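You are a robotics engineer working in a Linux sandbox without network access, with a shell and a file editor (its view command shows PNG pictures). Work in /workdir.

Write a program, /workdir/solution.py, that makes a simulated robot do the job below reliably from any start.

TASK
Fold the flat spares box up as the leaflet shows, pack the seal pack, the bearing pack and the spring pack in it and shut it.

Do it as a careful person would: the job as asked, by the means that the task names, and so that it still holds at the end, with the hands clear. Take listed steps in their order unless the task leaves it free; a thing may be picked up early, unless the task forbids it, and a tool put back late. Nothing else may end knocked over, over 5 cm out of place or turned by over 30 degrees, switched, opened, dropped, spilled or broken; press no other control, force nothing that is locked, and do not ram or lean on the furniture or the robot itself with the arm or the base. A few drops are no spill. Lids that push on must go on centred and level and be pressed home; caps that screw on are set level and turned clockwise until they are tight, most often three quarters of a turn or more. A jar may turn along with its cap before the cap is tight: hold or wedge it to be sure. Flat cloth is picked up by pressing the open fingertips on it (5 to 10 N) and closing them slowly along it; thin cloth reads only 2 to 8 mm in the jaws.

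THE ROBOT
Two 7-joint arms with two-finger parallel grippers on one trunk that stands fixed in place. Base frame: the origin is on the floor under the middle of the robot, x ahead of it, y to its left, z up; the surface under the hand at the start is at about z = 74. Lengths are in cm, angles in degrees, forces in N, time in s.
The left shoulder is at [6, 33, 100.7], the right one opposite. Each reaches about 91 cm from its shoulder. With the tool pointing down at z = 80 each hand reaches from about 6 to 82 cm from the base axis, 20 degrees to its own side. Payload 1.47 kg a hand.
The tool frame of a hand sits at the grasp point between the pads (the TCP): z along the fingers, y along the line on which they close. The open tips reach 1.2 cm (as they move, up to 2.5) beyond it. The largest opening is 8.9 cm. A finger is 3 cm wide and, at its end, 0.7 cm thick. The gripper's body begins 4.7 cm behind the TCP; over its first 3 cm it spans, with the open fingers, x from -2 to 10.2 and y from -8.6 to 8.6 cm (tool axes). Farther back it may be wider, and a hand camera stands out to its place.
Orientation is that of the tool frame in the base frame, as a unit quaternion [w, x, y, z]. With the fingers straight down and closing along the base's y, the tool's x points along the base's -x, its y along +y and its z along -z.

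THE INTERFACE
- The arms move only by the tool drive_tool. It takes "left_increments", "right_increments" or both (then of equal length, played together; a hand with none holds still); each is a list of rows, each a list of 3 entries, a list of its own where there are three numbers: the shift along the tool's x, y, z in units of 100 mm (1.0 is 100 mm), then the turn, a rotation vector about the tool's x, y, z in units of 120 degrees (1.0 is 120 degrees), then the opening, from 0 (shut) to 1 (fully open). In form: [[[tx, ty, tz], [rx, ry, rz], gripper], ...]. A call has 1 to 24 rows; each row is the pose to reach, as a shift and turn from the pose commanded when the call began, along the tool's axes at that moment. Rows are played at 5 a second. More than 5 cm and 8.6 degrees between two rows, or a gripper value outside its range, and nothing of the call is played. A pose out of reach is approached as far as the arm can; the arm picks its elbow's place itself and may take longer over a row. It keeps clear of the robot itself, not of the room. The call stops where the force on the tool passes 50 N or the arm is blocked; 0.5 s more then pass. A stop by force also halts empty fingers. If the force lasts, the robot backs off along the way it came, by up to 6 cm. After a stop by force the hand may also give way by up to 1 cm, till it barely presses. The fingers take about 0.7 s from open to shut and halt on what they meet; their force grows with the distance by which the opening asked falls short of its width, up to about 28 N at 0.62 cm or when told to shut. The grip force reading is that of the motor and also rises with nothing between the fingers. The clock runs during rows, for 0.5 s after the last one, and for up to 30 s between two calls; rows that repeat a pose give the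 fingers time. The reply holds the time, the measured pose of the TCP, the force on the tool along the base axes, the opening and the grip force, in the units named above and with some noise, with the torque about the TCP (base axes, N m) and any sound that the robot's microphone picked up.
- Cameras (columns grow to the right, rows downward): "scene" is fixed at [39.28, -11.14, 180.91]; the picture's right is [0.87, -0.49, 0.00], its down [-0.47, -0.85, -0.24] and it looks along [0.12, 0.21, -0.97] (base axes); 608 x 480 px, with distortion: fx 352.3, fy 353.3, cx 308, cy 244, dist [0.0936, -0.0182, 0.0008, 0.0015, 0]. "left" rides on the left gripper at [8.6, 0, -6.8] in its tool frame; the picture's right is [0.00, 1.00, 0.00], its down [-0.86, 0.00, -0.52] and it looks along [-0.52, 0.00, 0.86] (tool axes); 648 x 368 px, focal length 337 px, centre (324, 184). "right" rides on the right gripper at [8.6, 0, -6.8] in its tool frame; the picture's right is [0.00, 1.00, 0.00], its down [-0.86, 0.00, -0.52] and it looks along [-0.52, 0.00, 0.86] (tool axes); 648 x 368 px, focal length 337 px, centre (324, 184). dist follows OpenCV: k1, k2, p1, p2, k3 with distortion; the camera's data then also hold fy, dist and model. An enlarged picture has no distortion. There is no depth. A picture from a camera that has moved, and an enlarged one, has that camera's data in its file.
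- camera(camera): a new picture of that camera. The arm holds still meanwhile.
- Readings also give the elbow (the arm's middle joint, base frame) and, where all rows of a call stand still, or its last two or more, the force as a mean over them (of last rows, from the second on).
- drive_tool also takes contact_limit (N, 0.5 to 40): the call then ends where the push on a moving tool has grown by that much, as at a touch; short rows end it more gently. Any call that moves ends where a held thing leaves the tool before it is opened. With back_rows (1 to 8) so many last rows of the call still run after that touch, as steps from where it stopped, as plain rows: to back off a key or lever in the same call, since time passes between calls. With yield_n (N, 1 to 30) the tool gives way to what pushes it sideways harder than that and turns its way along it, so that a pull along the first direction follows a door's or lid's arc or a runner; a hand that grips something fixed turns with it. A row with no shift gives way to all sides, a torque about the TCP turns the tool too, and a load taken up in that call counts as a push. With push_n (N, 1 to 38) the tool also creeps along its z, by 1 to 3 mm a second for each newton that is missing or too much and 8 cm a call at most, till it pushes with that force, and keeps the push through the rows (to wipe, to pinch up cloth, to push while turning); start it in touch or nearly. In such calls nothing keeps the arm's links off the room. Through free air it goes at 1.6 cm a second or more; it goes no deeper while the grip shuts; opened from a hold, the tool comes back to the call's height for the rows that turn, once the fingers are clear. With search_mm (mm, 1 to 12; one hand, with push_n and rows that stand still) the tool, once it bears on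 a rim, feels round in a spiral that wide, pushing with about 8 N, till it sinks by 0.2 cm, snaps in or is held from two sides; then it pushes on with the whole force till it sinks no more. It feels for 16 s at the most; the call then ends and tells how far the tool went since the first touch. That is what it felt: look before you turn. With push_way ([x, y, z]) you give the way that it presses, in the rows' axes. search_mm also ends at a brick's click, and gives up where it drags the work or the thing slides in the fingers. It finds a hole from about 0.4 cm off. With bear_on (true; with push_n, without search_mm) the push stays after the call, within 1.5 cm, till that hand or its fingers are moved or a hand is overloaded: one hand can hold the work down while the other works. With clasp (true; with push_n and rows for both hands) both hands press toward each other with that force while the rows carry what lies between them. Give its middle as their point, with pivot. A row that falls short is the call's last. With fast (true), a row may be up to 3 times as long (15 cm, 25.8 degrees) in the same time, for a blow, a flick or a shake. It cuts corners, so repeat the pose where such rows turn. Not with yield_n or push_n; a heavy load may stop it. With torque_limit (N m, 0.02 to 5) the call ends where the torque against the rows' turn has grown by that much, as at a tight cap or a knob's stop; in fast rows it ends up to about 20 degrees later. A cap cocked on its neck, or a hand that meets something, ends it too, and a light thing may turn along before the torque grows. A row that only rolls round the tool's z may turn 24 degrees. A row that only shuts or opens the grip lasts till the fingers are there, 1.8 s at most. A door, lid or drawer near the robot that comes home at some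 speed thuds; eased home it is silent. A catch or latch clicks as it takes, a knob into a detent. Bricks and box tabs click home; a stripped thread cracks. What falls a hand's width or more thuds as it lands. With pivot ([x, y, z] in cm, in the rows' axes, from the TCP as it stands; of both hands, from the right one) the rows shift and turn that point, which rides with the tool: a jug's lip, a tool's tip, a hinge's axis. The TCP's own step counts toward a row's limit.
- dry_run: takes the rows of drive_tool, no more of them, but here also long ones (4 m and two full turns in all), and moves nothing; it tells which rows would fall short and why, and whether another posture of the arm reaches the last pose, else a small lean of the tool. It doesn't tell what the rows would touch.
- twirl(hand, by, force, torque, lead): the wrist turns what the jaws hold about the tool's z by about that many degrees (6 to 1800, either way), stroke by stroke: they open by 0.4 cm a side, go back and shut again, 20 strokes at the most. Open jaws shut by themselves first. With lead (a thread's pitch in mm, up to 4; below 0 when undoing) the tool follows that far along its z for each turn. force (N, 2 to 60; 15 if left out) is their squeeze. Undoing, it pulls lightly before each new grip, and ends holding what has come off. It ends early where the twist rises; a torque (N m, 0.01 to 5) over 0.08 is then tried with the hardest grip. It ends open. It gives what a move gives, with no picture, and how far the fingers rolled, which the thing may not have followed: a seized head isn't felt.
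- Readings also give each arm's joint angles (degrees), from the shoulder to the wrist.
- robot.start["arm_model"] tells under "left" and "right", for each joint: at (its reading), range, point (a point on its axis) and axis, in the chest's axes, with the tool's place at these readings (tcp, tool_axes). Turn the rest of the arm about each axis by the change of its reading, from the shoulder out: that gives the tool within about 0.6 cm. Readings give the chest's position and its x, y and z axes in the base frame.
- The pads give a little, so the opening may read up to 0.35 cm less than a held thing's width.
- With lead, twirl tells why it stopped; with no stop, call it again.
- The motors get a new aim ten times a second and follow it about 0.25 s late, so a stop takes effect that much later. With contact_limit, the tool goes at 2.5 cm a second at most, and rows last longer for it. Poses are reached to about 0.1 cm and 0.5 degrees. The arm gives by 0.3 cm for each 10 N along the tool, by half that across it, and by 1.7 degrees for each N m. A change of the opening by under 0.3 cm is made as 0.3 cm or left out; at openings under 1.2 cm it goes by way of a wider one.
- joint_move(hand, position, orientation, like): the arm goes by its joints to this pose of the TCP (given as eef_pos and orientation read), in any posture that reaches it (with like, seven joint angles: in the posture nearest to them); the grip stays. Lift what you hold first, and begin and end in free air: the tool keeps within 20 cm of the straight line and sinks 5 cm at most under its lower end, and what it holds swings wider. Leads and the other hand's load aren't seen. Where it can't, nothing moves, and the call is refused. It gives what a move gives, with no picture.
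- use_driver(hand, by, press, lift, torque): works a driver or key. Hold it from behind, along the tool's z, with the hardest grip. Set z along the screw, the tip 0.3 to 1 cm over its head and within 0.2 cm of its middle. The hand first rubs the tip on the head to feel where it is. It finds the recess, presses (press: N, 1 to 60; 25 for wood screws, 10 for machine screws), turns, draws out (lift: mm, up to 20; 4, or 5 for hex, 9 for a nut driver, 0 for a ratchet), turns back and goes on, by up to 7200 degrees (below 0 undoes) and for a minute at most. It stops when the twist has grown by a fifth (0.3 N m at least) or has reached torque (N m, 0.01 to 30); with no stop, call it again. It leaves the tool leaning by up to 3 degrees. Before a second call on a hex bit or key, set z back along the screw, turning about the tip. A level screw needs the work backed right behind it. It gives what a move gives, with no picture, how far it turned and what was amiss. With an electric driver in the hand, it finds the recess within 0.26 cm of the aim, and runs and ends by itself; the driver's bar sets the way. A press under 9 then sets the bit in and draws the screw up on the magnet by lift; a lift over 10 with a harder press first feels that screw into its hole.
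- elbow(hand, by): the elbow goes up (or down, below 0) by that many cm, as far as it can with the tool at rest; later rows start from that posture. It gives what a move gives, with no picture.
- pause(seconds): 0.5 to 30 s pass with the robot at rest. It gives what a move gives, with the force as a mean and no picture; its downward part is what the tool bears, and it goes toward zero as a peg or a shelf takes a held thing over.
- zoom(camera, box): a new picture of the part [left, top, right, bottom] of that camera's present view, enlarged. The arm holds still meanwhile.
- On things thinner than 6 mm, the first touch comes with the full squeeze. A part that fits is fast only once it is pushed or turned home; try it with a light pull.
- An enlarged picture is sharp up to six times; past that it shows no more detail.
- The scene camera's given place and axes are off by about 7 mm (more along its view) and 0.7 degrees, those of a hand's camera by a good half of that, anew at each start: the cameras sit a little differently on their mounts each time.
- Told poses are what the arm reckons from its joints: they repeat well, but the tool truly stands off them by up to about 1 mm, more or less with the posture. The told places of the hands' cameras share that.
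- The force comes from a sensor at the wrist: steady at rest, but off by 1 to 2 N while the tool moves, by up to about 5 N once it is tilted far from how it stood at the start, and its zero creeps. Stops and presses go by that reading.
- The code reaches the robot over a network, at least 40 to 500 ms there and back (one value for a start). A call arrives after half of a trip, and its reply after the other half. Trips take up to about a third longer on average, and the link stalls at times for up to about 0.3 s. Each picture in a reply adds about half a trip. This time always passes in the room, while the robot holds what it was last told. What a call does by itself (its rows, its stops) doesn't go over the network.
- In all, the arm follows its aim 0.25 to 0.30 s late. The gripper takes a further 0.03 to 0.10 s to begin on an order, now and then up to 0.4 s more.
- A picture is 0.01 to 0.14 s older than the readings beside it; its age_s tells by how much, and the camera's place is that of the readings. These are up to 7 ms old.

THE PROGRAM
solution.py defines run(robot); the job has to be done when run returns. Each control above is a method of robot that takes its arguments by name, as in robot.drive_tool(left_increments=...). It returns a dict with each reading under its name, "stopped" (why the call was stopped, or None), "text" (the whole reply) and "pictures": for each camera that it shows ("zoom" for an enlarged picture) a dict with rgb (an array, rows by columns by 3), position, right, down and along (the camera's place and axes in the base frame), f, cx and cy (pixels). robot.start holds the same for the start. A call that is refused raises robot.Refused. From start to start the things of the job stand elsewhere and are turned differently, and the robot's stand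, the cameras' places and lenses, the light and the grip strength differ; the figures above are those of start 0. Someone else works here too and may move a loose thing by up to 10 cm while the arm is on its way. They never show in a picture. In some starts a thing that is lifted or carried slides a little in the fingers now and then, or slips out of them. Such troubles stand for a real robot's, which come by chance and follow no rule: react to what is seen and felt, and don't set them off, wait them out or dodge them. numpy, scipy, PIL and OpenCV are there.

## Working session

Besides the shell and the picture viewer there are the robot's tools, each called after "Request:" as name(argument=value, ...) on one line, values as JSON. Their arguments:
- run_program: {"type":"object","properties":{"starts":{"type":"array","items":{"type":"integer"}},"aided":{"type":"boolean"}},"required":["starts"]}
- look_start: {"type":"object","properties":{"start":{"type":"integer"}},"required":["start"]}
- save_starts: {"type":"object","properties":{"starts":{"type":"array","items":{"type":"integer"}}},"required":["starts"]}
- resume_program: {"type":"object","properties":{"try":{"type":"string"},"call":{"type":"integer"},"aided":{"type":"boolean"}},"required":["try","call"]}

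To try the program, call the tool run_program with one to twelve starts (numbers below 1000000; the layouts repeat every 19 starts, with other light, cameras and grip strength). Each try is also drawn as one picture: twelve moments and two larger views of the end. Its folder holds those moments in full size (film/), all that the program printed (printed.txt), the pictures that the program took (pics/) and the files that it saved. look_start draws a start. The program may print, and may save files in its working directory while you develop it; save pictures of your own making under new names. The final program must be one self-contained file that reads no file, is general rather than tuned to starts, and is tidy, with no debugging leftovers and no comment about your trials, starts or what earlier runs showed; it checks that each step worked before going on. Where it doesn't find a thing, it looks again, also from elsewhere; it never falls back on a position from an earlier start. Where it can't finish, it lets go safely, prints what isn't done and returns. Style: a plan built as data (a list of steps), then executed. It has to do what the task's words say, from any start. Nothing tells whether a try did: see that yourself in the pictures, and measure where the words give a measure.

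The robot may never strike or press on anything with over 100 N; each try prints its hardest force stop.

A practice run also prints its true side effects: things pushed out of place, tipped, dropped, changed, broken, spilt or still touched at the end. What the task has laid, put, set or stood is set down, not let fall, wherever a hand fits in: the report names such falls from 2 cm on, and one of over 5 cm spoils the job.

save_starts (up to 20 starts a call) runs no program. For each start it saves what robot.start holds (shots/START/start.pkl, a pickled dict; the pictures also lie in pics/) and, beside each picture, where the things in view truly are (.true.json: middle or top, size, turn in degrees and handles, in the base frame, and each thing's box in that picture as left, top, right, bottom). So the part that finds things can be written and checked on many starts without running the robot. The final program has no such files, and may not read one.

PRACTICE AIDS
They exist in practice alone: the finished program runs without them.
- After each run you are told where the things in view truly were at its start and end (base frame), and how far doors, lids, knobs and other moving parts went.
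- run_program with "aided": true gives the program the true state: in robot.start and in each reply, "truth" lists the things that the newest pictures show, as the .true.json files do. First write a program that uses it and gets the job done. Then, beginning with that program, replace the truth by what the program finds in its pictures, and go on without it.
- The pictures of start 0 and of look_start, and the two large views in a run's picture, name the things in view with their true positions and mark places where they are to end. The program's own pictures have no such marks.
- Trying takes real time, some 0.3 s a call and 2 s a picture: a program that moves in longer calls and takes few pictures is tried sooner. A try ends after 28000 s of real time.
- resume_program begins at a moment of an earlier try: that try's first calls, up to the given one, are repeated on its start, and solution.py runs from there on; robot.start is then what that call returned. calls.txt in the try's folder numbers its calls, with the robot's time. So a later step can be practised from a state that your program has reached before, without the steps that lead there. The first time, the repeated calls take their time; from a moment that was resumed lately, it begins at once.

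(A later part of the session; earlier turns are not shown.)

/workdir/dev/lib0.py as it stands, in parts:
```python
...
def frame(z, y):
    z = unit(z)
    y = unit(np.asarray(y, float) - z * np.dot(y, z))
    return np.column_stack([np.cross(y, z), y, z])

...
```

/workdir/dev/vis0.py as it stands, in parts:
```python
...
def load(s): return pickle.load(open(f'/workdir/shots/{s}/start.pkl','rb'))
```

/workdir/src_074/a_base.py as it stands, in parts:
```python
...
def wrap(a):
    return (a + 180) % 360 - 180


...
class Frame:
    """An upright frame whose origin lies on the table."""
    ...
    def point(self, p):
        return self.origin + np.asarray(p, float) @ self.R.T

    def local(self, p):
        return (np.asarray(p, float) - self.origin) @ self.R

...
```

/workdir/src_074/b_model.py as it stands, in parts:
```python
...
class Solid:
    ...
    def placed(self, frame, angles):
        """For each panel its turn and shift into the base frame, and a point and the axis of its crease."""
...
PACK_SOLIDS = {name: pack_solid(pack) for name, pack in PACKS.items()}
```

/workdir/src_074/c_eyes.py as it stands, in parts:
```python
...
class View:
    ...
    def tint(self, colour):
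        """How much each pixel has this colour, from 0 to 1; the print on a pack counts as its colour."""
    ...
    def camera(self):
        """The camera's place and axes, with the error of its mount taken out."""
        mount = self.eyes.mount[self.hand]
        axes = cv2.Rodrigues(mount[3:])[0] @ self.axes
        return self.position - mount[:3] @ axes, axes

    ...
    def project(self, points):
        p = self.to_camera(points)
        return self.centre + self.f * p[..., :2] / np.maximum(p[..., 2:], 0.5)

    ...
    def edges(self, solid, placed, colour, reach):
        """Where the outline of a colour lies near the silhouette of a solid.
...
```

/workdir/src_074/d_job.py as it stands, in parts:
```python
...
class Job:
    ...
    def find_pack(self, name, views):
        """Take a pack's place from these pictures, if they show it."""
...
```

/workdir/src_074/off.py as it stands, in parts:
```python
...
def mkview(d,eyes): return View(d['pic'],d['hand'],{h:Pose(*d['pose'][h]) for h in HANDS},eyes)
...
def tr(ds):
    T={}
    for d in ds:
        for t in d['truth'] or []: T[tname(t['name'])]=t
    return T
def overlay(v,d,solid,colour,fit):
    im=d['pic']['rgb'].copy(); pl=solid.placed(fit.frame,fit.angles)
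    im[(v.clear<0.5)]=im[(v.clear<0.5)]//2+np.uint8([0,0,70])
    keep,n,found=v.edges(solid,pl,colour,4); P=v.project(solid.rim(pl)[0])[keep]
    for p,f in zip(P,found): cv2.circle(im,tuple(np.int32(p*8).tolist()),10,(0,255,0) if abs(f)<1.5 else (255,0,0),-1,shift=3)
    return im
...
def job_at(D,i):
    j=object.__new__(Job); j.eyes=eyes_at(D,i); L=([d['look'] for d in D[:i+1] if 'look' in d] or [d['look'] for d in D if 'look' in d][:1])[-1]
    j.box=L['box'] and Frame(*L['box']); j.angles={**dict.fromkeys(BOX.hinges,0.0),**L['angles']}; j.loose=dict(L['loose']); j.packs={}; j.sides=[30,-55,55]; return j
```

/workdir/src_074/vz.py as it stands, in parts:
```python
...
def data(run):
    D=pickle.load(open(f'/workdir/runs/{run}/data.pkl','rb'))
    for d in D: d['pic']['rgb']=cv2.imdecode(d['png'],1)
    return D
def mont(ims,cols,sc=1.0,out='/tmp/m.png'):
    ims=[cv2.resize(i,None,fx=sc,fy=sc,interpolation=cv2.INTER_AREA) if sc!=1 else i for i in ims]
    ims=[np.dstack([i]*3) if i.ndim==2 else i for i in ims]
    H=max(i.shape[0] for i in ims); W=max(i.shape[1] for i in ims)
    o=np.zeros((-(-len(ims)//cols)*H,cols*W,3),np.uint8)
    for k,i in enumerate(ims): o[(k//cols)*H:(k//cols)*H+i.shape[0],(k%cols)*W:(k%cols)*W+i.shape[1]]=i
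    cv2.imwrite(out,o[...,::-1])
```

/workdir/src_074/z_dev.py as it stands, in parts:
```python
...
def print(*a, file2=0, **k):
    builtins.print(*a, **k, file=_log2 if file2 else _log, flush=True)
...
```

```bash
cd /workdir/src; cat f_plan.py z_dev.py; cat mk lg sm; cat sub.py
```

```text
# ---------------------------------------------------------------- the plan

TABLE = 74.0
Step = namedtuple('Step', 'name action arguments tries creases', defaults=((), 3, ()))
FRONT, BACK = ('front wall', 'wall top', 'inner wall'), ('back wall', 'lid')
PLAN = [
    Step('find the box and the packs', Job.survey, tries=2),
    Step('set the packs aside', Job.clear_packs, tries=5),
    Step('turn the flat box lid toward the robot', Job.bring_box),
    Step('see that no pack is in the way', Job.clear_packs, tries=5),
    Step('check the cameras on the flat box', Job.calibrate),
    Step('lift the right side', Job.lift_side, ('right',), 5, ('right side',)),
    Step('fold the right side up', Job.bend_side, ('right',), 3, ('right side',)),
    Step('lift the left side', Job.lift_side, ('left',), 5, ('left side',)),
    Step('fold the left side up', Job.bend_side, ('left',), 3, ('left side',)),
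    Step('fold the left front ear in', Job.fold_ear, ('left', 'front')),
    Step('fold the left back ear in', Job.fold_ear, ('left', 'back')),
    Step('stand the left side upright', Job.square_side, ('left',)),
    Step('fold the right front ear in', Job.fold_ear, ('right', 'front')),
    Step('fold the right back ear in', Job.fold_ear, ('right', 'back')),
    Step('stand the right side upright', Job.square_side, ('right',)),
    Step('fold the front wall up', Job.raise_front, (), 4, FRONT),
    Step('roll the inner wall over the ears', Job.roll_front, (), 4, FRONT),
    Step('press its tabs into the slots', Job.lock_tabs),
    Step('fold the back wall and the lid up', Job.raise_back, (), 3, BACK),
    Step('fold the wings up', Job.roll_wings, (), 3, ('left wing', 'right wing')),
    Step('fold the left wing in', Job.pinch_wing, ('left',), 4),
    Step('fold the right wing in', Job.pinch_wing, ('right',), 4),
    Step('fold the flap in', Job.fold_flap, (), 3, ('flap',)),
    *[Step(f'pack the {name}', Job.put_in, (name,), 5) for name in PACKS],
    Step('count the packs in the tray', Job.count_packs, tries=4),
    Step('shut the lid', Job.shut_lid, (), 4, BACK),
]


def attempt(job, step):
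    """Try a step till it has worked, looking afresh after any trouble."""
    for _ in range(step.tries):
        try:
            if step.action(job, *step.arguments):
                return True
            print(f'{step.name}: it did not work')
        except Trouble as trouble:
            print(f'{step.name}: {trouble}')
            try:
                job.let_go()
                if job.box:
                    job.watch(*HANDS)
                    job.look(**{name: job.angles[name] for name in step.creases})
            except Trouble as more:
                print(f'{step.name}: {more}')
    return False


def run(robot):
    job = Job(robot)
    for done, step in enumerate(PLAN):
        if not attempt(job, step):
            print('Not done: ' + '; '.join(left.name for left in PLAN[done:]))
            break
    else:
        print('The box is folded, packed and shut.')
    try:
        job.let_go()
    except Trouble as trouble:
        print(f'letting go: {trouble}')

import builtins, pickle, time, traceback
_log = open('log.txt', 'w')
_log2 = open('log2.txt', 'w')
def print(*a, file2=0, **k):
    builtins.print(*a, **k, file=_log2 if file2 else _log, flush=True)
log = print
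np.set_printoptions(precision=2, suppress=True, linewidth=200)
TRUTH, NCALL, DATA, STEP = {}, [0], [], ['']
USE_TRUTH = False
JOB = [None]
def tname(n):
    n = n.replace('flat spares box ', '').replace('lid wing', 'wing').replace('lid flap', 'flap')
    return n.replace('left', '@').replace('right', 'left').replace('@', 'right')
def short(n): return n if n == 'lid' else ''.join(w[0] for w in n.split())
_call = Rig.call
def _dev_call(self, name, **args):
    r = _call(self, name, **args)
    NCALL[0] += 1
    for t in r.get('truth') or []:
        TRUTH[tname(t['name'])] = dict(t, call=NCALL[0])
    if r.get('stopped') or 'out of reach' in r['text']:
        log('   [%d] STOP' % NCALL[0], (r.get('stopped') or ''.join(re.findall('.*out of reach.*', r['text'])))[:130])
    if JOB[0] and JOB[0].box and 'left_eef_pos' in r and name != 'camera':
        b = JOB[0].box
        print(NCALL[0], name[:5], *['%s%s%s g%.1f/%.0f F%s' % (h[0], '*' if h + '_increments' in args or args.get('hand') == h else ' ', b.local(self.measured(h).p + self.measured(h).R[:, 2] * tip_reach(self.gap(h))).round(2), self.gap(h), r[h + '_grasp_force'], (self.force(h) @ b.R).round(0)) for h in HANDS], *[k for k in ('push_n', 'contact_limit') if k in args], *([np.int32(r[h + '_joint angles']) for h in HANDS] if r.get('stopped') or 'out of reach' in r['text'] else []), file2=1)
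    if 'heard' in r['text']: log('   [%d]' % NCALL[0], *re.findall('heard.*', r['text']))
    if name == 'camera' and args['camera'] in HANDS:
        h = args['camera']
        DATA.append(dict(tag=STEP[0], call=NCALL[0], hand=h, pic={k: v for k, v in r['pictures'][h].items() if k != 'rgb'}, png=cv2.imencode('.png', r['pictures'][h]['rgb'])[1], truth=r.get('truth'), pose={k: (self.measured(k).p, self.measured(k).R, self.gap(k)) for k in HANDS}))
    return r
Rig.call = _dev_call
def true_box():
    b = TRUTH['flat spares box']; yaws = [b['yaw']]
    for k, off in (('front wall', 180), ('back wall', 0), ('right side', 90), ('left side', -90)):
        if k in TRUTH:
            a = TRUTH[k]['axis']; d = wrap(math.degrees(math.atan2(a[1], a[0])) - off - b['yaw'])
            if abs(d) < 1: yaws += [b['yaw'] + d] * 2
    return Frame(*b['centre'][:2], 74, np.mean(yaws))
_find_box = Job.find_box
FITS = []
_fit_box = Job.fit_box
def _dev_fit_box(self, *a, **k):
    f = _fit_box(self, *a, **k); FITS.append(f); return f
Job.fit_box = _dev_fit_box
def _dev_find_box(self, views, folded=()):
    FITS.clear(); before = dict(box=self.box and (*self.box.origin, self.box.yaw), angles=dict(self.angles), loose=dict(self.loose), folded=list(folded), n=len(views), mount=dict(self.eyes.mount), white=dict(self.eyes.white))
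    DATA[-1]['look'] = before
    ok = _find_box(self, views, folded)
    s = '  [%d] look %s' % (NCALL[0], ' '.join('%.2f/%d' % (f.share, f.count) for f in FITS))
    if self.box: s += ' at %.1f %.1f %.0f' % (*self.box.origin[:2], self.box.yaw)
    if 'flat spares box' in TRUTH and self.box:
        t = true_box(); e = t.local(self.box.origin); s += ' err %.2f %.2f %.1f |' % (e[0], e[1], wrap(self.box.yaw - t.yaw))
        for n in BOX.hinges:
            if n in TRUTH and TRUTH[n]['call'] > NCALL[0] - len(views):
                a = TRUTH[n]['now']; d = self.angles.get(n, 0) - a
                if n in folded or abs(d) > 3 or abs(a - TRUTH.get('_' + n, 0)) > 3: s += ' %s %.0f(%+.0f)' % (short(n), a, d); TRUTH['_' + n] = a
                if USE_TRUTH: self.angles[n] = a if abs(a) > 0.5 else 0
        if USE_TRUTH: self.box, ok = t, True
    else: s += ' |' + ''.join(' %s %.0f' % (short(n), self.angles[n]) for n in folded)
    log(s)
    return ok
Job.find_box = _dev_find_box
_find_pack = Job.find_pack
def _dev_find_pack(self, name, views):
    ok = _find_pack(self, name, views)
    e = self.packs[name].origin[:2] - TRUTH[name]['centre'][:2] if ok and name in TRUTH else None
    if not ok or e is not None and np.abs(e).max() > (0.3 if self.eyes.mount['left'].any() else 0.9): log('  [%d] pack' % NCALL[0], name, ok, e)
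    return ok
Job.find_pack = _dev_find_pack
_attempt = attempt
def attempt(job, step):
    STEP[0] = step.name; JOB[0] = job
    state = {k: v for k, v in job.__dict__.items() if k not in ('rig', 'eyes', 'views')}
    enc = lambda v: ('F', *v.origin, v.yaw) if isinstance(v, Frame) else {k: enc(x) for k, x in v.items()} if isinstance(v, dict) else v
    STATES[step.name] = pickle.dumps(dict(call=NCALL[0], job=enc(state), mount=job.eyes.mount, white=job.eyes.white, table=job.eyes.table, heard=job.rig.heard, cmd={h: (c.p, c.R, c.gap) for h, c in job.rig.cmd.items()}, model=MODEL[0]))
    log('[%d] t=%.0f %s' % (NCALL[0], job.rig.last['t'], step.name))
    if 'left_joint angles' in job.rig.last: print('J', step.name, *[(np.round(job.rig.last[h + '_joint angles']), np.round(job.rig.arm[h].posture(job.rig.cmd[h]))) for h in HANDS], file2=1)
    return _attempt(job, step)
STATES, MODEL, RESUME = {}, [None], None
_run = run
def run(robot):
    try:
        if RESUME:
            import base64, zlib
            name, blob = RESUME; st = pickle.loads(zlib.decompress(base64.b64decode(blob)))
            robot.start.setdefault('arm_model', st['model'][0]); robot.start.setdefault('chest position', st['model'][1])
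            for h in HANDS:
                c = st['cmd'][h]; x, y, z, w = Rotation.from_matrix(c[1]).as_quat()
                for k, v in (('_eef_pos', list(c[0])), ('_orientation', [w, x, y, z]), ('_finger_gap', c[2]), ('_ft_force', [0, 0, 0])): robot.start.setdefault(h + k, v)
            robot.start.setdefault('t', 0)
            dec = lambda v: Frame(*v[1:]) if isinstance(v, tuple) and v and v[0] == 'F' else {k: dec(x) for k, x in v.items()} if isinstance(v, dict) else v
            init = Job.__init__
            def _init(self, robot):
                init(self, robot); self.__dict__.update(dec(st['job'])); self.eyes.mount, self.eyes.white, self.eyes.table = st['mount'], st['white'], st['table']
                self.angles = {**dict.fromkeys(BOX.hinges, 0.0), **self.angles}; self.rig.heard = st['heard']; self.rig.cmd = {h: Pose(*c) for h, c in st['cmd'].items()}
            Job.__init__ = _init; NCALL[0] = st['call']
            del PLAN[:[s.name for s in PLAN].index(globals().get('RENAME', name))]
        MODEL[0] = (robot.start['arm_model'], robot.start['chest position'])
        _run(robot)
    except Exception:
        log(traceback.format_exc()[-900:])
    finally:
        pickle.dump(DATA, open('data.pkl', 'wb')); pickle.dump(STATES, open('states.pkl', 'wb'))
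#!/usr/bin/env python3
"""mk [final] [truth] [RUN STEPWORDS] [extra.py]"""
import sys,pickle,zlib,base64
a=sys.argv[1:]; P='/workdir/src/'
s=''.join(open(P+f).read() for f in ('a_base.py','b_model.py','c_eyes.py','d_job.py','e_fold.py','f_plan.py'))
if 'final' not in a:
    s+=open(P+'z_dev.py').read()
    if 'truth' in a: s+='\nUSE_TRUTH = True\n'; a.remove('truth')
    for f in [x for x in a if x.endswith('.py')]: s+='\n'+open(P+f).read(); a.remove(f)
    if a:
        S=pickle.load(open(f'/workdir/runs/{a[0]}/states.pkl','rb')); name=[n for n in S if a[1] in n][0]
        s+=f'\nRESUME = ({name!r}, {base64.b64encode(zlib.compress(S[name]))!r})\n'; print(name,'call',pickle.loads(S[name])['call'])
compile(s,'solution.py','exec'); open('/workdir/solution.py','w').write(s)
#!/bin/bash
cd /workdir; n=$(ls runs | tail -1 | cut -c1-3); for d in runs/${1:-$n}*; do echo "== $d"; cat $d/log.txt; done; date
#!/usr/bin/env python3
"""compact summary of logs"""
import sys,glob,re,os
n=sys.argv[1] if len(sys.argv)>1 else sorted(os.listdir('/workdir/runs'))[-1][:3]
for d in sorted(glob.glob(f'/workdir/runs/{n}*')):
    if not os.path.exists(d+'/log.txt'): print(d,'no log'); continue
    L=open(d+'/log.txt').read().splitlines(); out=[]; E=[]; step=''; cal=False; nd=0
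    for l in L:
        m=re.match(r'\[(\d+)\] t=(\d+) (.*)',l)
        if m:
            step=m[3]; cal|='side up' in step
            out.append('\n' if False else f"<{m[1]} {''.join(w[0] for w in step.split() if w not in('the','and'))}>"); continue
        m=re.match(r'\s*\[(\d+)\] look (.*?) at (\S+) (\S+) (\S+)(?: err (\S+) (\S+) (\S+))? \|(.*)',l)
        if m:
            sh=max(float(x.split('/')[0]) for x in m[2].split()); e=[float(m[i]) for i in (6,7,8)] if m[6] else [0,0,0]
            bad=cal and (sh<0.7 or max(abs(e[0]),abs(e[1]))>0.3 or abs(e[2])>0.8) or sh<0.5
            if cal: E.append(e)
            if 'turn' in step or 'find' in step: out.append(f'({float(m[3]):.0f},{float(m[4]):.0f},{m[5]})')
            if bad: out.append(f'[{m[1]} sh{m[2]} e{e}]')
            if m[9].strip(): out.append(m[9].strip().replace('(+0)','').replace('(-0)','')+';')
            continue
        if 'held thing left' in l and 'wing' in step: continue
        out.append('\n   !'+l.strip()[:150]+'\n')
    import numpy as np
    print('==',os.path.basename(d),'bias',np.round(np.median(E,0),2) if E else '',' '.join(out).replace('\n \n','\n').replace(' \n   !',' !').replace('\n ',' '))
def sub(f,a,b):
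    s=open('/workdir/src/'+f).read(); assert s.count(a)==1,(f,a,s.count(a)); open('/workdir/src/'+f,'w').write(s.replace(a,b))
def between(f,a,b,new):
    s=open('/workdir/src/'+f).read(); i=s.index(a); j=s.index(b,i+1); open('/workdir/src/'+f,'w').write(s[:i]+new+s[j:])
```

```bash
cd /workdir/src; cat c_eyes.py; cat /tmp/l.py; cat x_a.py x_trace.py
```

```text
# ---------------------------------------------------------------- seeing

TINTS = {'card': (30, 12, 0.34), 'yellow': (52, 17, 0.5), 'green': (153, 30, 0.25), 'blue': (220, 25, 0.32)}
MAP_CORNER, MAP_CELL, MAP_SHAPE = np.array([15.0, -75.0]), 0.5, (180, 300)
Fit = namedtuple('Fit', 'frame angles share count')


def hand_blocks(pose):
    """The corners of blocks that enclose a gripper, its camera and its wrist."""
    half = pose.gap / 2
    spans = [((-2.3, 4.1), (-5.3, 5.3), (7.0, 30)), ((-5.6, 0), (-2.1, 2.1), (10.4, 15.3)),
             ((3, 12), (-2.2, 2.2), (9.0, 14))]
    for s in (1, -1):
        spans += [((-1.7, 1.7), (s * (half - 0.2), s * (half + 1.5)), (-0.2, 5.5)),
                  ((-1.7, 1.7), (s * half, s * min(half + 5.3, 8.9)), (4.3, 9))]
    blocks = [np.array([(x, y, tip_reach(pose.gap) - up) for x in xs for y in ys for up in ups])
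              for xs, ys, ups in spans]
    return [block @ pose.R.T + pose.p for block in blocks]


def unclip(rgb):
    """Put back what bright light clips: the red of the card, and the depth of the yellow pack's colour."""
    red, green, blue = rgb.transpose(2, 0, 1)
    pale = (red > 0.97) & (green > 0.99)
    card = (red > 0.97) & ~pale & (green > 1.2 * blue) & (green < 1.55 * blue)
    return np.dstack([np.where(card, np.maximum(red, 1.2 * green), red), green,
                      np.where(pale, np.maximum(2.5 * blue - 1.5, 0.2), blue)])


class View:
    """One picture of a hand camera."""

    def __init__(self, picture, hand, hands, eyes):
        self.hand, self.eyes = hand, eyes
        self.position = np.array(picture['position'], float)
        self.axes = np.array([picture['right'], picture['down'], picture['along']], float)
        self.f, self.centre = picture['f'], np.array([picture['cx'], picture['cy']]) - 0.5
        rgb = np.asarray(picture['rgb'], np.float32) / 255
        self.shape = rgb.shape[:2]
        own = hand_blocks(hands[hand])
        self.clear = 1.0 - self.draw(own[3:] + hand_blocks(hands[OTHER[hand]])).astype(np.float32)
        if hand not in eyes.white:
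            high, low = rgb.max(2), rgb.min(2)
            grey = rgb[(high > 0.25) & (high < 0.96) & (high - low < 0.25 * high)]
            eyes.white[hand] = np.median(grey / grey.mean(1, keepdims=True), 0) if len(grey) else np.float32(1)
        self.hsv = cv2.cvtColor(unclip(cv2.GaussianBlur(rgb, (0, 0), 0.7)) / eyes.white[hand], cv2.COLOR_RGB2HSV)
        self.light = np.log(self.hsv[..., 2] + 0.05)
        self.tints = {}

    def tint(self, colour):
        """How much each pixel has this colour, from 0 to 1; the print on a pack counts as its colour."""
        if colour not in self.tints:
            middle, width, full = TINTS[colour]
            hue, saturation, value = self.hsv.transpose(2, 0, 1)
            near = np.clip((width - np.abs(wrap(hue - middle))) / 4, 0, 1)
            tint = near * np.clip(saturation * value / (value + 0.04) / full, 0, 1)
            if colour != 'card':
                tint[ndimage.binary_erosion(ndimage.binary_fill_holes(tint > 0.4), iterations=2)] = 1
            self.tints[colour] = tint
        return self.tints[colour]

    def camera(self):
        """The camera's place and axes, with the error of its mount taken out."""
        mount = self.eyes.mount[self.hand]
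        axes = cv2.Rodrigues(mount[3:])[0] @ self.axes
        return self.position - mount[:3] @ axes, axes

    def to_camera(self, points):
        position, axes = self.camera()
        return (points - position) @ axes.T

    def project(self, points):
        p = self.to_camera(points)
        return self.centre + self.f * p[..., :2] / np.maximum(p[..., 2:], 0.5)

    def draw(self, blocks, scale=1.0):
        """The silhouette of convex blocks."""
        mask = np.zeros([round(n * scale) for n in self.shape], np.uint8)
        for block in blocks:
            if self.to_camera(block)[:, 2].max() > 1:
                pixels = np.clip((self.project(block) + 0.5) * scale - 0.5, -20000, 20000)
                cv2.fillConvexPoly(mask, cv2.convexHull(np.int32(pixels * 8)), 1, shift=3)
        return mask

    def at(self, image, pixels):
        pixels = np.float32(pixels)
        return cv2.remap(image, pixels[..., 0], pixels[..., 1], cv2.INTER_LINEAR)

    def from_above(self, image, level):
        """An image laid onto the map of a level plane, and where the plane is seen."""
        cells = np.stack(np.indices(MAP_SHAPE), -1) * MAP_CELL + MAP_CORNER
        pixels = self.project(np.dstack([cells, np.full(MAP_SHAPE, level)]))
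        return self.at(image, pixels), self.at(self.clear, pixels) > 0.99

    def edges(self, solid, placed, colour, reach):
        """Where the outline of a colour lies near the silhouette of a solid.

        Gives the rim samples on the silhouette, their outward normals in the picture and how many pixels
        outward the edge was found (nan where there is none).
        """
        points, tangents = solid.rim(placed)
        pixels = self.project(points)
        along = self.project(points + 0.05 * tangents) - pixels
        normals = along[:, ::-1] * [1, -1] / (np.linalg.norm(along, axis=1, keepdims=True) + 1e-9)
        mask = self.draw(solid.slabs(placed), 2)
        inside = self.at(mask, 2 * (pixels[:, None] + normals[:, None] * np.c_[[-4, -1, 1, 4]]) + 0.5) > 0
        flip = inside[:, 2] & ~inside[:, :2].any(1)
        keep = np.flatnonzero(flip | (inside[:, 1] & ~inside[:, 2:].any(1)))
        normals[flip] *= -1
        if not len(keep):
            return keep, normals[keep], np.zeros(0)
        offsets = np.arange(-reach - 2.0, reach + 2.1, 0.5)
        lines = pixels[keep, None] + normals[keep, None] * offsets[:, None]
        clear, tint = self.at(self.clear, lines), self.at(self.tint(colour), lines)
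        fall = np.clip(tint[:, :-1] - tint[:, 1:], 0, None) * (np.minimum(clear[:, :-1], clear[:, 1:]) > 0.99)
        middles = offsets[1:] - 0.25
        strength = ndimage.uniform_filter1d(fall, 7, axis=1) * 7
        where = ndimage.uniform_filter1d(fall * middles, 7, axis=1) * 7 / (strength + 1e-6)
        best = np.argmax(strength * (1 - 0.5 * np.abs(middles) / (reach + 2)), 1)
        rows = np.arange(len(keep))
        found = np.where(strength[rows, best] > 0.4, where[rows, best], np.nan)
        shown = clear[:, np.abs(offsets) <= 3].min(1) > 0.99
        return keep[shown], normals[keep[shown]], found[shown]


class Eyes:
    """Finds things by fitting their silhouettes to pictures of the hand cameras."""

    def __init__(self, rig, table):
        self.rig, self.table = rig, table
        self.mount = {h: np.zeros(6) for h in HANDS}
        self.white = {}

    def view(self, hand):
        picture = self.rig.call('camera', camera=hand)['pictures'][hand]
        return View(picture, hand, {h: self.rig.measured(h) for h in HANDS}, self)

    def search(self, views, solid, colour, guess, angles, yaws, allowed=None):
        """The frame, at one of these yaws, in which a solid best covers the pixels of its colour."""
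        level = guess.origin[2] + solid.thickness / 2
        maps = []
        for view in views:
            tint, seen = view.from_above(view.tint(colour), level)
            maps.append(np.float32((2 * tint - 1) * seen))
        half = int(np.abs(np.vstack(list(solid.corners.values()))[:, :2]).max() * 1.3 / MAP_CELL) + 8
        maps = [np.pad(m, half) for m in maps]
        best = -np.inf, guess
        for yaw in yaws:
            slabs = solid.slabs(solid.placed(Frame(*guess.origin, yaw), angles))
            score = np.zeros(MAP_SHAPE, np.float32)
            for view, colours in zip(views, maps):
                eye = view.camera()[0]
                shape = np.zeros((2 * half + 1,) * 2, np.uint8)
                for slab in slabs:
                    cast = eye + (slab - eye) * (eye[2] - level) / np.maximum(eye[2] - slab[:, 2:], 3)
                    cells = (cast - guess.origin)[:, 1::-1] / MAP_CELL + half
                    cv2.fillConvexPoly(shape, cv2.convexHull(np.int32(cells * 8)), 1, shift=3)
                template = 2 * np.float32(shape) - cv2.dilate(shape, np.ones((7, 7), np.uint8))
                score += cv2.matchTemplate(colours, template, cv2.TM_CCORR)
            if allowed is not None:
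                score[~allowed] = -np.inf
            cell = np.unravel_index(np.argmax(score), MAP_SHAPE)
            if score[cell] > best[0]:
                best = score[cell], Frame(*(MAP_CORNER + np.array(cell) * MAP_CELL), guess.origin[2], yaw)
        return best[1]

    @staticmethod
    def overlap(views, solid, colour, frame, angles):
        slabs = solid.slabs(solid.placed(frame, angles))
        total = 0.0
        for view in views:
            mask = view.draw(slabs, 0.5)
            total += float((((2 * view.tint(colour) - 1) * view.clear)[::2, ::2] * mask).sum())
        return total

    def fit(self, views, solid, colour, frame, angles, loose, calibrate=False):
        """Refine a frame and the angles of the creases in `loose`, which tells how far each may be off."""
        angles, hinges = dict(angles), list(loose)
        n = 3 + len(hinges)
        spread = np.r_[5, 5, 0.3, np.radians([loose[name] for name in hinges])]
        moved = np.zeros(n)
        if calibrate:
            spread = np.r_[spread, np.tile([0.4] * 3 + [0.008] * 3, 2)]
            moved = np.r_[moved, self.mount['left'], self.mount['right']]
        for reach in (24, 16, 10, 7, 5, 4, 4):
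            placed = solid.placed(frame, angles)
            points = solid.rim(placed)[0]
            H, b, misses = np.diag(spread ** -2.0), -moved / spread ** 2, []
            for view in views:
                keep, normals, found = view.edges(solid, placed, colour, reach)
                P, p = points[keep], view.to_camera(points[keep])
                slope = view.f / p[:, 2:] * np.c_[normals, -(normals * p[:, :2]).sum(1) / p[:, 2]]
                pull = slope @ view.camera()[1]
                J = np.zeros((len(keep), len(spread)))
                J[:, :2], J[:, 2] = pull[:, :2], np.cross(P - frame.origin, pull)[:, 2]
                for k, name in enumerate(hinges):
                    _, _, pivot, axis = placed[name]
                    J[:, 3 + k] = np.cross(P - pivot, pull) @ axis * solid.swings[name][keep]
                if calibrate:
                    k = n + 6 * HANDS.index(view.hand)
                    J[:, k:k + 6] = np.c_[slope, np.cross(p, slope)]
                miss = np.nan_to_num(found, nan=99)
                weight = np.clip(1 - (miss / (0.8 * reach)) ** 2, 0, 1) ** 2 / (0.5 * reach) ** 2
                H, b = H + J.T @ (J * weight[:, None]), b + J.T @ (weight * miss)
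                misses += list(np.abs(miss) * np.maximum(p[:, 2], 25) / view.f)
            step = np.linalg.solve(H, b)
            moved = moved + step
            frame = Frame(*(frame.origin + [step[0], step[1], 0]), frame.yaw + math.degrees(step[2]))
            for k, name in enumerate(hinges):
                angles[name] = angles.get(name, 0.0) + math.degrees(step[3 + k])
            if calibrate:
                self.mount = {'left': moved[n:n + 6], 'right': moved[n + 6:]}
        hits = np.array(misses) < (0.2 if solid is BOX and self.mount['left'].any() else 0.5)
        return Fit(frame, angles, hits.mean() if len(hits) else 0.0, int(hits.sum()))

    @staticmethod
    def cut_edge(views, frame, angles, name):
        """The angle at which a panel's outer edge across the flutes lies on the dashes of cut card, or None."""
        outline = np.array(BOX.panels[name].outline)
        edges = [(a, b) for a, b in zip(outline, np.roll(outline, -1, 0)) if abs(b - a)[1] > 3 * abs(b - a)[0]]
        scan = np.arange(-40.0 if 'ear' in name else 0.0 if name == 'flap' else 40.0, 126)
        places = [BOX.placed(frame, {**angles, name: a})[name][:3] for a in scan]
        for view in sorted(views, key=lambda v: np.linalg.norm((v.position - places[0][2])[:2])):
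            ends = max(edges, key=lambda e: abs(sum(e)[0] + SIDE[view.hand]))
            count = int(np.linalg.norm(ends[1] - ends[0]) / 0.07)
            edge = np.c_[np.linspace(*ends, count), np.full(count, CARD / 2)]
            lines = np.array([edge @ R.T + t for R, t, _ in places])
            pixels = view.project(lines)
            light = view.at(view.light, pixels)
            dashes = np.abs(light - ndimage.gaussian_filter1d(light, 5, axis=1)).mean(1)
            dashes *= view.at(view.clear, pixels).min(1) > 0.99
            if view.to_camera(lines[0, 0])[2] > 15 and dashes.max() > max(0.055, 3 * np.median(dashes)):
                return float(scan[np.argmax(dashes)])
        return None

    def table_sides(self, views, things):
        """The near, right and left edges of the table: the first long lines from its middle outward."""
        sides = []
        for axis, first, way, span in ((0, 62, -1, (-42, 42)), (1, -25, -1, (48, 85)), (1, 25, 1, (48, 85))):
            across, along = first + way * np.arange(0, 45, 0.2), np.arange(*span, 0.5)
            grid = np.stack(np.meshgrid(across, along, indexing='ij'), -1)[..., ::1 - 2 * axis]
            points = np.dstack([grid, np.full(grid.shape[:2], self.table)])
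            lines, counts = np.zeros(len(across)), np.zeros(len(across))
            for view in views:
                pixels = view.project(points)
                free = view.clear * (1 - cv2.dilate(view.draw(things), np.ones((13, 13), np.uint8)))
                seen = ndimage.minimum_filter1d(view.at(free, pixels), 9, axis=0) > 0.99
                light = ndimage.uniform_filter1d(view.at(view.light, pixels), 5, axis=1)
                contrast = ndimage.maximum_filter1d(light, 5, axis=0) - ndimage.minimum_filter1d(light, 5, axis=0)
                lines += (ndimage.maximum_filter1d(contrast > 0.07, 3, axis=0) & seen).sum(1)
                counts += seen.sum(1)
            unseen = np.maximum.accumulate(counts[::-1])[::-1] < 15
            edge = (lines > 0.6 * np.maximum(counts, 25)) | unseen
            sides.append(across[np.argmax(edge)] + 0.5 * way if edge.any() else across[-1])
        return sides

    def bare_table(self, views, sides):
        """The cells of the map that show nothing but the grey table top."""
        x, y = np.indices(MAP_SHAPE) * MAP_CELL + MAP_CORNER[:, None, None]
        within = (x > sides[0]) & (y > sides[1]) & (y < sides[2])
        bare = np.zeros(MAP_SHAPE, bool)
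        for view in views:
            light, seen = view.from_above(view.light, self.table)
            grey = seen & within & (view.from_above(view.hsv[..., 1].copy(), self.table)[0] < 0.14)
            if grey.any():
                usual = np.median(light[grey])
                bare |= grey & (light < usual + 0.22) & (light > usual - 0.5)
        return ndimage.binary_closing(bare, iterations=1)
import re,sys,glob
for d in sorted(glob.glob('/workdir/runs/%s*'%sys.argv[1])):
    L=open(d+'/log2.txt').read().splitlines(); on=False; out=[]
    res=[m for m in re.findall(r'\[(\d+)\] look.*\| ([lr])s (-?\d+)',open(d+'/log.txt').read())]
    for i,l in enumerate(L):
        if l.startswith('J '): on=l.startswith('J lift'); h=l[11]
        elif on and l.endswith('push_n') and L[i-1].endswith('contact_limit') and (h+'*') in l:
            s=''
            for k in range(0,5):
                m=re.search(h+r'\*\[\s*(\S+)\s+(\S+)\s+(\S+)\s*\] g\S+ F\[\s*(\S+)\s+(\S+)\s+(\S+)\]',L[i+k])
                if m and (k<2 or L[i+k].endswith('push_n')): s+=' %.2f,%.2f(%d,%d)'%(abs(float(m[1]))-11.65,float(m[3]),abs(float(m[4])),float(m[6]))
            c=int(l.split()[0]); r=[x for x in res if int(x[0])>c][0]
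            print(d[-2:],h,r[2].rjust(2),s)
TRACE=('shut the',); CHUNK=1; SHOW=('bw','lid','f','lw','rw'); TRIES=1; CAMS=('scene',); BELOW=17
_shut=Job.shut_lid
def shut(self):
    self.watch(*HANDS); self.look(); return _shut(self)
PLAN[-1]=PLAN[-1]._replace(action=shut)
TRACE, CHUNK, SHOW, LAST = globals().get('TRACE', ()), globals().get('CHUNK', 24), globals().get('SHOW', ()), globals().get('LAST')
_att2 = attempt
def attempt(job, step):
    JOB[0] = job
    ok = _att2(job, step._replace(tries=globals().get('TRIES', step.tries)))
    if LAST and LAST in step.name: raise SystemExit
    return ok
_run2 = run
def run(robot):
    try: _run2(robot)
    except SystemExit: pass
def trace(rig, hands, tag=''):
    job = JOB[0]; f = {h: rig.force(h) @ job.box.R for h in HANDS}; tips = {h: job.box.local(rig.tip(h)) for h in HANDS}
    for cam in globals().get('CAMS', ('scene',)): r = rig.call('camera', camera=cam)
    n = len(globals().get('CAMS', ('scene',)))
    s = ' '.join('%s %.0f' % (short(k), TRUTH[k]['now']) for k in BOX.hinges if k in TRUTH and TRUTH[k]['call'] > NCALL[0] - n and (short(k) in SHOW))
    if TRUTH.get('flat spares box', {}).get('call', 0) > NCALL[0] - n:
        t = true_box(); s += ' box %s %.0f' % (job.box.local(t.origin)[:2].round(1), wrap(t.yaw - job.box.yaw))
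    log('  T%d' % NCALL[0], tag, *['%s %s g%.1f F%s' % (h[0], tips[h].round(1), rig.gap(h), f[h].round(0)) for h in hands], s)
_go = Rig.go
def _trace_go(self, ways, step=4.0, settle=0, **k):
    if not any(w in STEP[0] for w in TRACE): return _go(self, ways, step=step, settle=settle, **k)
    n = max(map(len, ways.values())); chunk = 99 if 'push_n' in k else CHUNK
    for i in range(0, n, chunk):
        part = {h: w[i:i + chunk] or w[-1:] for h, w in ways.items()}
        _go(self, part, step=step, settle=settle if i + chunk >= n else 0, **k)
        if any(JOB[0].box.local(self.tip(h))[2] < globals().get('BELOW', 9.5) and h in globals().get('WHO', HANDS) for h in ways): trace(self, list(ways))
Rig.go = _trace_go
```

```bash
cd /workdir; ls runs | tail -30
```

```text
064_start4
065_start4
066_start4
067_start4
068_start19
068_start20
068_start21
068_start22
068_start24
068_start26
068_start29
068_start33
068_start34
068_start37
069_start19
069_start23
069_start25
069_start34
072_start25
073_start25
074_start19
074_start23
074_start27
074_start28
074_start30
074_start31
074_start32
074_start35
074_start36
074_start52
```

```bash
cd /workdir; sed -n '/pack the seal/,$p' runs/074_start27/log.txt | cut -c1-170; echo; sed -n '/pack the bearing/,/pack the spring/p' runs/074_start28/log.txt | cut -c1-170; cat src/off.py
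```

```text
[398] t=787 pack the seal pack
   [407] STOP stopped in row 7 (left hand): the force on the tool changed by as much as was asked; the commanded pose now lies on the row's line
  [410] pack seal pack True [-0.35  0.07]
  [415] look 0.94/523 at 53.7 -5.2 92 err 0.14 0.12 -0.0 |
[415] t=822 pack the bearing pack
   [423] STOP stopped in row 7 (right hand): the force on the tool changed by as much as was asked; the commanded pose now lies on the row's lin
  [430] look 0.92/525 at 53.7 -5.2 92 err 0.14 0.08 -0.0 |
pack the bearing pack: it did not work
   [442] STOP stopped in row 7 (right hand): the force on the tool changed by as much as was asked; the commanded pose now lies on the row's lin
  [450] look 0.93/506 at 53.7 -5.1 92 err 0.11 0.16 -0.2 |
[450] t=890 pack the spring pack
   [452] STOP right hand out of reach, approached as far as the arm can: row 12 (row 12: joint 4 at its end (1 is at the shoulder); short by 3.0
pack the spring pack: a pose is out of reach
   [455] STOP right hand out of reach, approached as far as the arm can: row 1 (row 1: the arm is stretched; short by 2.4 cm and 0.0 degrees)
  [458] look 0.93/508 at 53.7 -5.1 92 err 0.11 0.17 -0.2 |
   [465] STOP stopped in row 13 (right hand): the held thing left the tool; the commanded pose is now the measured one
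pack the spring pack: stopped in row 13 (right hand): the held thing left the tool; the commanded pose is now the measured one
  [472] look 0.92/499 at 53.8 -5.1 92 err 0.09 0.14 -0.2 |
   [474] STOP right hand out of reach, approached as far as the arm can: row 9 (row 9: the arm is stretched; short by 0.6 cm and 1.0 degrees)
pack the spring pack: a pose is out of reach
  [477] look 0.92/504 at 53.7 -5.1 92 err 0.10 0.16 -0.2 |
   [479] STOP right hand out of reach, approached as far as the arm can: row 12 (row 12: joint 4 at its end (1 is at the shoulder); short by 2.1
pack the spring pack: a pose is out of reach
   [482] STOP right hand out of reach, approached as far as the arm can: row 1 (row 1: the arm is stretched; short by 2.9 cm and 0.0 degrees)
  [485] look 0.92/511 at 53.7 -5.1 92 err 0.12 0.16 -0.2 |
  [488] pack spring pack False None
   [491] STOP right hand out of reach, approached as far as the arm can: row 2 (row 2: the arm is stretched; short by 1.8 cm and 0.0 degrees)
   [503] STOP stopped in row 8 (right hand): the held thing left the tool; the commanded pose is now the measured one
pack the spring pack: stopped in row 8 (right hand): the held thing left the tool; the commanded pose is now the measured one
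  [509] look 0.94/517 at 53.7 -5.1 92 err 0.09 0.15 -0.2 |
Not done: pack the spring pack; count the packs in the tray; shut the lid

[419] t=795 pack the bearing pack
   [428] STOP stopped in row 7 (right hand): the force on the tool changed by as much as was asked; the commanded pose now lies on the row's lin
  [435] look 0.94/514 at 53.5 -5.2 92 err 0.06 0.09 -0.0 |
pack the bearing pack: it did not work
  [453] look 0.94/496 at 53.5 -5.3 92 err 0.04 0.14 -0.0 |
[453] t=859 pack the spring pack
import sys; sys.path.insert(0,'/workdir/src')
for f in ('a_base.py','b_model.py','c_eyes.py'): exec(open('/workdir/src/'+f).read())
from vz import data, mont
import time
np.set_printoptions(precision=2, suppress=True, linewidth=200)
def mkview(d,eyes): return View(d['pic'],d['hand'],{h:Pose(*d['pose'][h]) for h in HANDS},eyes)
def tname(n):
    n=n.replace('flat spares box ','').replace('lid wing','wing').replace('lid flap','flap')
    return n.replace('left','@').replace('right','left').replace('@','right')
def tr(ds):
    T={}
    for d in ds:
        for t in d['truth'] or []: T[tname(t['name'])]=t
    return T
def overlay(v,d,solid,colour,fit):
    im=d['pic']['rgb'].copy(); pl=solid.placed(fit.frame,fit.angles)
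    im[(v.clear<0.5)]=im[(v.clear<0.5)]//2+np.uint8([0,0,70])
    keep,n,found=v.edges(solid,pl,colour,4); P=v.project(solid.rim(pl)[0])[keep]
    for p,f in zip(P,found): cv2.circle(im,tuple(np.int32(p*8).tolist()),10,(0,255,0) if abs(f)<1.5 else (255,0,0),-1,shift=3)
    return im
def eyes_at(D,i):
    e=Eyes(None,74.0)
    L=[d['look'] for d in D[:i+1] if 'look' in d] or [d['look'] for d in D if 'look' in d][:1]; e.mount,e.white=L[-1]['mount'],dict(L[-1]['white']); return e
exec(open('/workdir/src/d_job.py').read()+open('/workdir/src/e_fold.py').read()); TABLE=74.0
def job_at(D,i):
    j=object.__new__(Job); j.eyes=eyes_at(D,i); L=([d['look'] for d in D[:i+1] if 'look' in d] or [d['look'] for d in D if 'look' in d][:1])[-1]
    j.box=L['box'] and Frame(*L['box']); j.angles={**dict.fromkeys(BOX.hinges,0.0),**L['angles']}; j.loose=dict(L['loose']); j.packs={}; j.sides=[30,-55,55]; return j
```

```bash
cd /workdir/src; cat vz.py; cat > /tmp/q.py <<'E'
from off import *
for run,lo,hi in (('074_start27',415,450),('074_start28',419,453)):
    D=data(run)
    for i,d in enumerate(D):
        if lo<d['call']<=hi:
            T=tr([d]); j=job_at(D,i)
            if 'bearing pack' in T:
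                t=T['bearing pack']; c=np.array(t['centre']); 
                ok=j.find_pack('bearing pack',[mkview(d,j.eyes)])
                f=j.packs.get('bearing pack')
                print(run,d['call'],d['hand'],j.box.local(c),round(wrap(t['yaw']-j.box.yaw)),ok,f and (j.box.local(f.origin),round(wrap(f.yaw-j.box.yaw))))
E
./py /tmp/q.py
```

```text
import numpy as np, cv2, pickle, sys
sys.path.insert(0,'/workdir/dev')
from vis0 import project, top
def data(run):
    D=pickle.load(open(f'/workdir/runs/{run}/data.pkl','rb'))
    for d in D: d['pic']['rgb']=cv2.imdecode(d['png'],1)
    return D
def mont(ims,cols,sc=1.0,out='/tmp/m.png'):
    ims=[cv2.resize(i,None,fx=sc,fy=sc,interpolation=cv2.INTER_AREA) if sc!=1 else i for i in ims]
    ims=[np.dstack([i]*3) if i.ndim==2 else i for i in ims]
    H=max(i.shape[0] for i in ims); W=max(i.shape[1] for i in ims)
    o=np.zeros((-(-len(ims)//cols)*H,cols*W,3),np.uint8)
    for k,i in enumerate(ims): o[(k//cols)*H:(k//cols)*H+i.shape[0],(k%cols)*W:(k%cols)*W+i.shape[1]]=i
    cv2.imwrite(out,o[...,::-1])
074_start27 418 right [-33.06   6.09   0.9 ] 169 True (array([-33.  ,   6.24,   0.  ]), -11)
074_start27 426 right [0.48 0.27 1.2 ] 90 True (array([0.73, 0.4 , 0.28]), -89)
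074_start27 429 left [0.48 0.27 1.2 ] 90 True (array([-0.19,  0.24,  0.28]), -86)
074_start27 430 right [0.47 0.26 1.2 ] 90 True (array([0.67, 0.34, 0.28]), -2)
074_start27 434 right [0.47 0.26 1.2 ] 90 True (array([0.29, 0.17, 0.28]), -79)
074_start27 436 right [0.47 0.26 1.2 ] 90 True (array([0.39, 0.06, 0.28]), -80)
074_start27 445 right [0.17 0.27 1.2 ] -90 True (array([0.38, 0.32, 0.28]), 0)
074_start27 449 left [0.17 0.27 1.2 ] -90 True (array([-0.24,  0.27,  0.28]), -86)
074_start27 450 right [0.17 0.31 1.2 ] -90 False None
074_start28 422 right [-26.49 -15.25   0.9 ] -155 True (array([-26.42, -15.19,   0.  ]), -65)
074_start28 431 right [-0.9   0.26  1.2 ] 90 True (array([-0.74,  0.27,  0.28]), -1)
074_start28 434 left [-0.9   0.26  1.2 ] 90 False None
074_start28 435 right [-0.93  0.23  1.2 ] 90 False None
074_start28 439 right [-0.93  0.23  1.2 ] 90 True (array([-1.08,  0.45,  0.28]), -15)
074_start28 448 right [0.27 0.4  1.2 ] -90 True (array([0.36, 0.36, 0.28]), -90)
074_start28 452 left [0.27 0.4  1.2 ] -90 False None
074_start28 453 right [0.26 0.4  1.2 ] -90 True (array([0.47, 0.38, 0.28]), -90)
```

```bash
cd /workdir/src; cat > /tmp/q.py <<'E'
from off import *
ims=[]
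for run,calls in (('074_start27',(426,436,450)),('074_start28',(439,))):
    D=data(run)
    for i,d in enumerate(D):
        if d['call'] in calls:
            j=job_at(D,i); v=mkview(d,j.eyes); j.packs['bearing pack']=Frame(*j.box.point([0.3,0.3,0.28]),j.box.yaw)
            fits=[]; f0=j.eyes.fit
            j.eyes.fit=lambda *a,**k:(fits.append(f0(*a,**k)),fits[-1])[1]
            ok=j.find_pack('bearing pack',[v]); f=fits[-1]; print(d['call'],ok,f.share,f.count,j.box.local(f.frame.origin),wrap(f.frame.yaw-j.box.yaw))
            c=np.int32(v.project(j.box.point([0.3,0.3,1.2]))); x0,y0=max(c[0]-110,0),int(np.clip(c[1]-90,0,188))
            im=overlay(v,d,PACK_SOLIDS['bearing pack'],'blue',f)
            ims+=[im[y0:y0+180,x0:x0+220],np.uint8(v.tint('blue')*255)[y0:y0+180,x0:x0+220]]
mont(ims,4,1.5)
E
./py /tmp/q.py
```

```text
426 True 0.6153846153846154 24 [0.71 0.03 0.28] -13.497746173944165
436 True 0.6410256410256411 25 [0.34 0.21 0.28] -80.16234605161833
450 True 1.0 43 [0.38 0.37 0.28] -2.181569475590436
439 True 0.5384615384615384 21 [-1.08  0.45  0.28] -15.193110069295699
```

View /tmp/m.png

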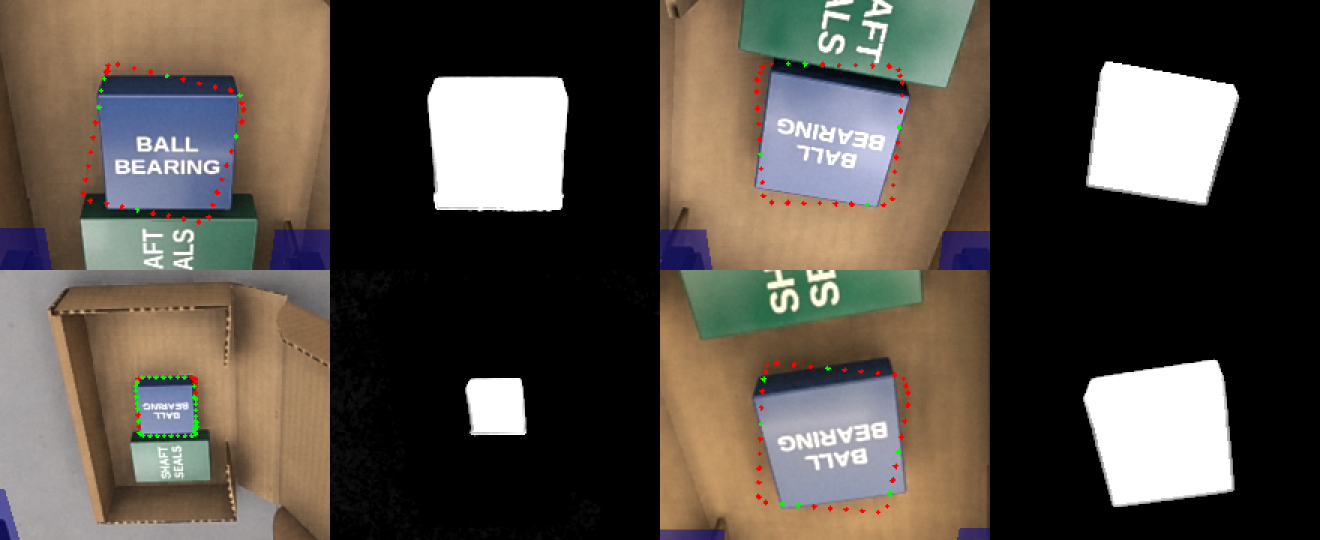

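```bash
cd /workdir/src; cat > /tmp/q.py <<'E'
import glob,json,collections
S=collections.defaultdict(collections.Counter)
for f in glob.glob('/workdir/shots/*/pics/*scene*.true.json'):
    J=json.load(open(f)); L=J if isinstance(J,list) else J.get('things') or list(J.values())[0]
    for t in L:
        if 'pack' in t['name']: S[t['name']][str(t.get('size'))]+=1
for k,v in S.items(): print(k,v)
from off import *
D=data('074_start27')
for i,d in enumerate(D):
    if d['call'] in (418,426,436):
        j=job_at(D,i); v=mkview(d,j.eyes); t=tr([d])['bearing pack']; print(t, v.camera()[0], j.eyes.mount[d['hand']])
        f=Frame(*t['centre'][:2],t['centre'][2]-0.9,t['yaw']); s=PACK_SOLIDS['bearing pack']
        k,n,found=v.edges(s,s.placed(f,{}),'blue',10); print(found.round(1))
E
./py /tmp/q.py
```

```text
seal pack Counter({'[4.6, 7.0, 1.8]': 59})
bearing pack Counter({'[4.8, 4.8, 1.8]': 59})
spring pack Counter({'[4.0, 7.5, 1.8]': 59})
{'name': 'bearing pack', 'centre': [48.6, -38.4, 74.9], 'size': [4.8, 4.8, 1.8], 'yaw': -99.0, 'tilt': 0, 'foot_top_z': [74.0, 75.8]} [ 57.23 -39.5   91.18] [-0.32  0.36 -0.09 -0.    0.01  0.  ]
[-3.5 -3.5 -3.4 -3.3 -3.3 -3.3 -3.3 -3.4  0.8  0.9  0.8  0.9  0.9  0.8  0.9  0.9 -0.7 -0.6 -0.5 -0.4 -0.5 -0.5 -0.2 -0.4 -0.1  0.2  0.3  0.2  0.2  0.3  0.1  0.2 -4.3 -2.6 -2.8 -4.7 -1.8 -1.6]
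{'name': 'bearing pack', 'centre': [53.4, -4.7, 75.2], 'size': [4.8, 4.8, 1.8], 'yaw': -178.0, 'tilt': 0, 'foot_top_z': [74.3, 76.1]} [ 53.3  -13.77  91.41] [-0.32  0.36 -0.09 -0.    0.01  0.  ]
[-4.9 -4.8 -4.7 -4.5 -4.6 -4.5 -4.5 -5.2  0.7  0.7  0.7  0.8  1.6  2.   1.6  1.2  1.   0.1  0.3 -0.1  0.2  0.4  0.2  0.2 -3.6 -3.3 -3.4 -3.  -3.1 -3.3 -3.  -1.1  1.7 -9.7 -2.2 -2.  -8.  -5.8 -5.5]
{'name': 'bearing pack', 'centre': [53.4, -4.7, 75.2], 'size': [4.8, 4.8, 1.8], 'yaw': -178.0, 'tilt': 0, 'foot_top_z': [74.3, 76.1]} [51.89  3.94 91.43] [-0.32  0.36 -0.09 -0.    0.01  0.  ]
[ -7.3  -6.7  -6.5  -6.4  -6.5  -6.5  -6.6  -6.7  -2.3  -2.1  -2.6  -2.7  -2.2  -2.4  -2.5  -2.6  -3.1  -2.9  -3.   -3.2  -3.   -2.7  -3.1  -3.   -2.7  -2.8  -2.7  -3.2  -3.   -2.8  -2.6  -2.1 -11.
  -3.5  -2.8   nan  -4.9  -3.   -2.4]
```

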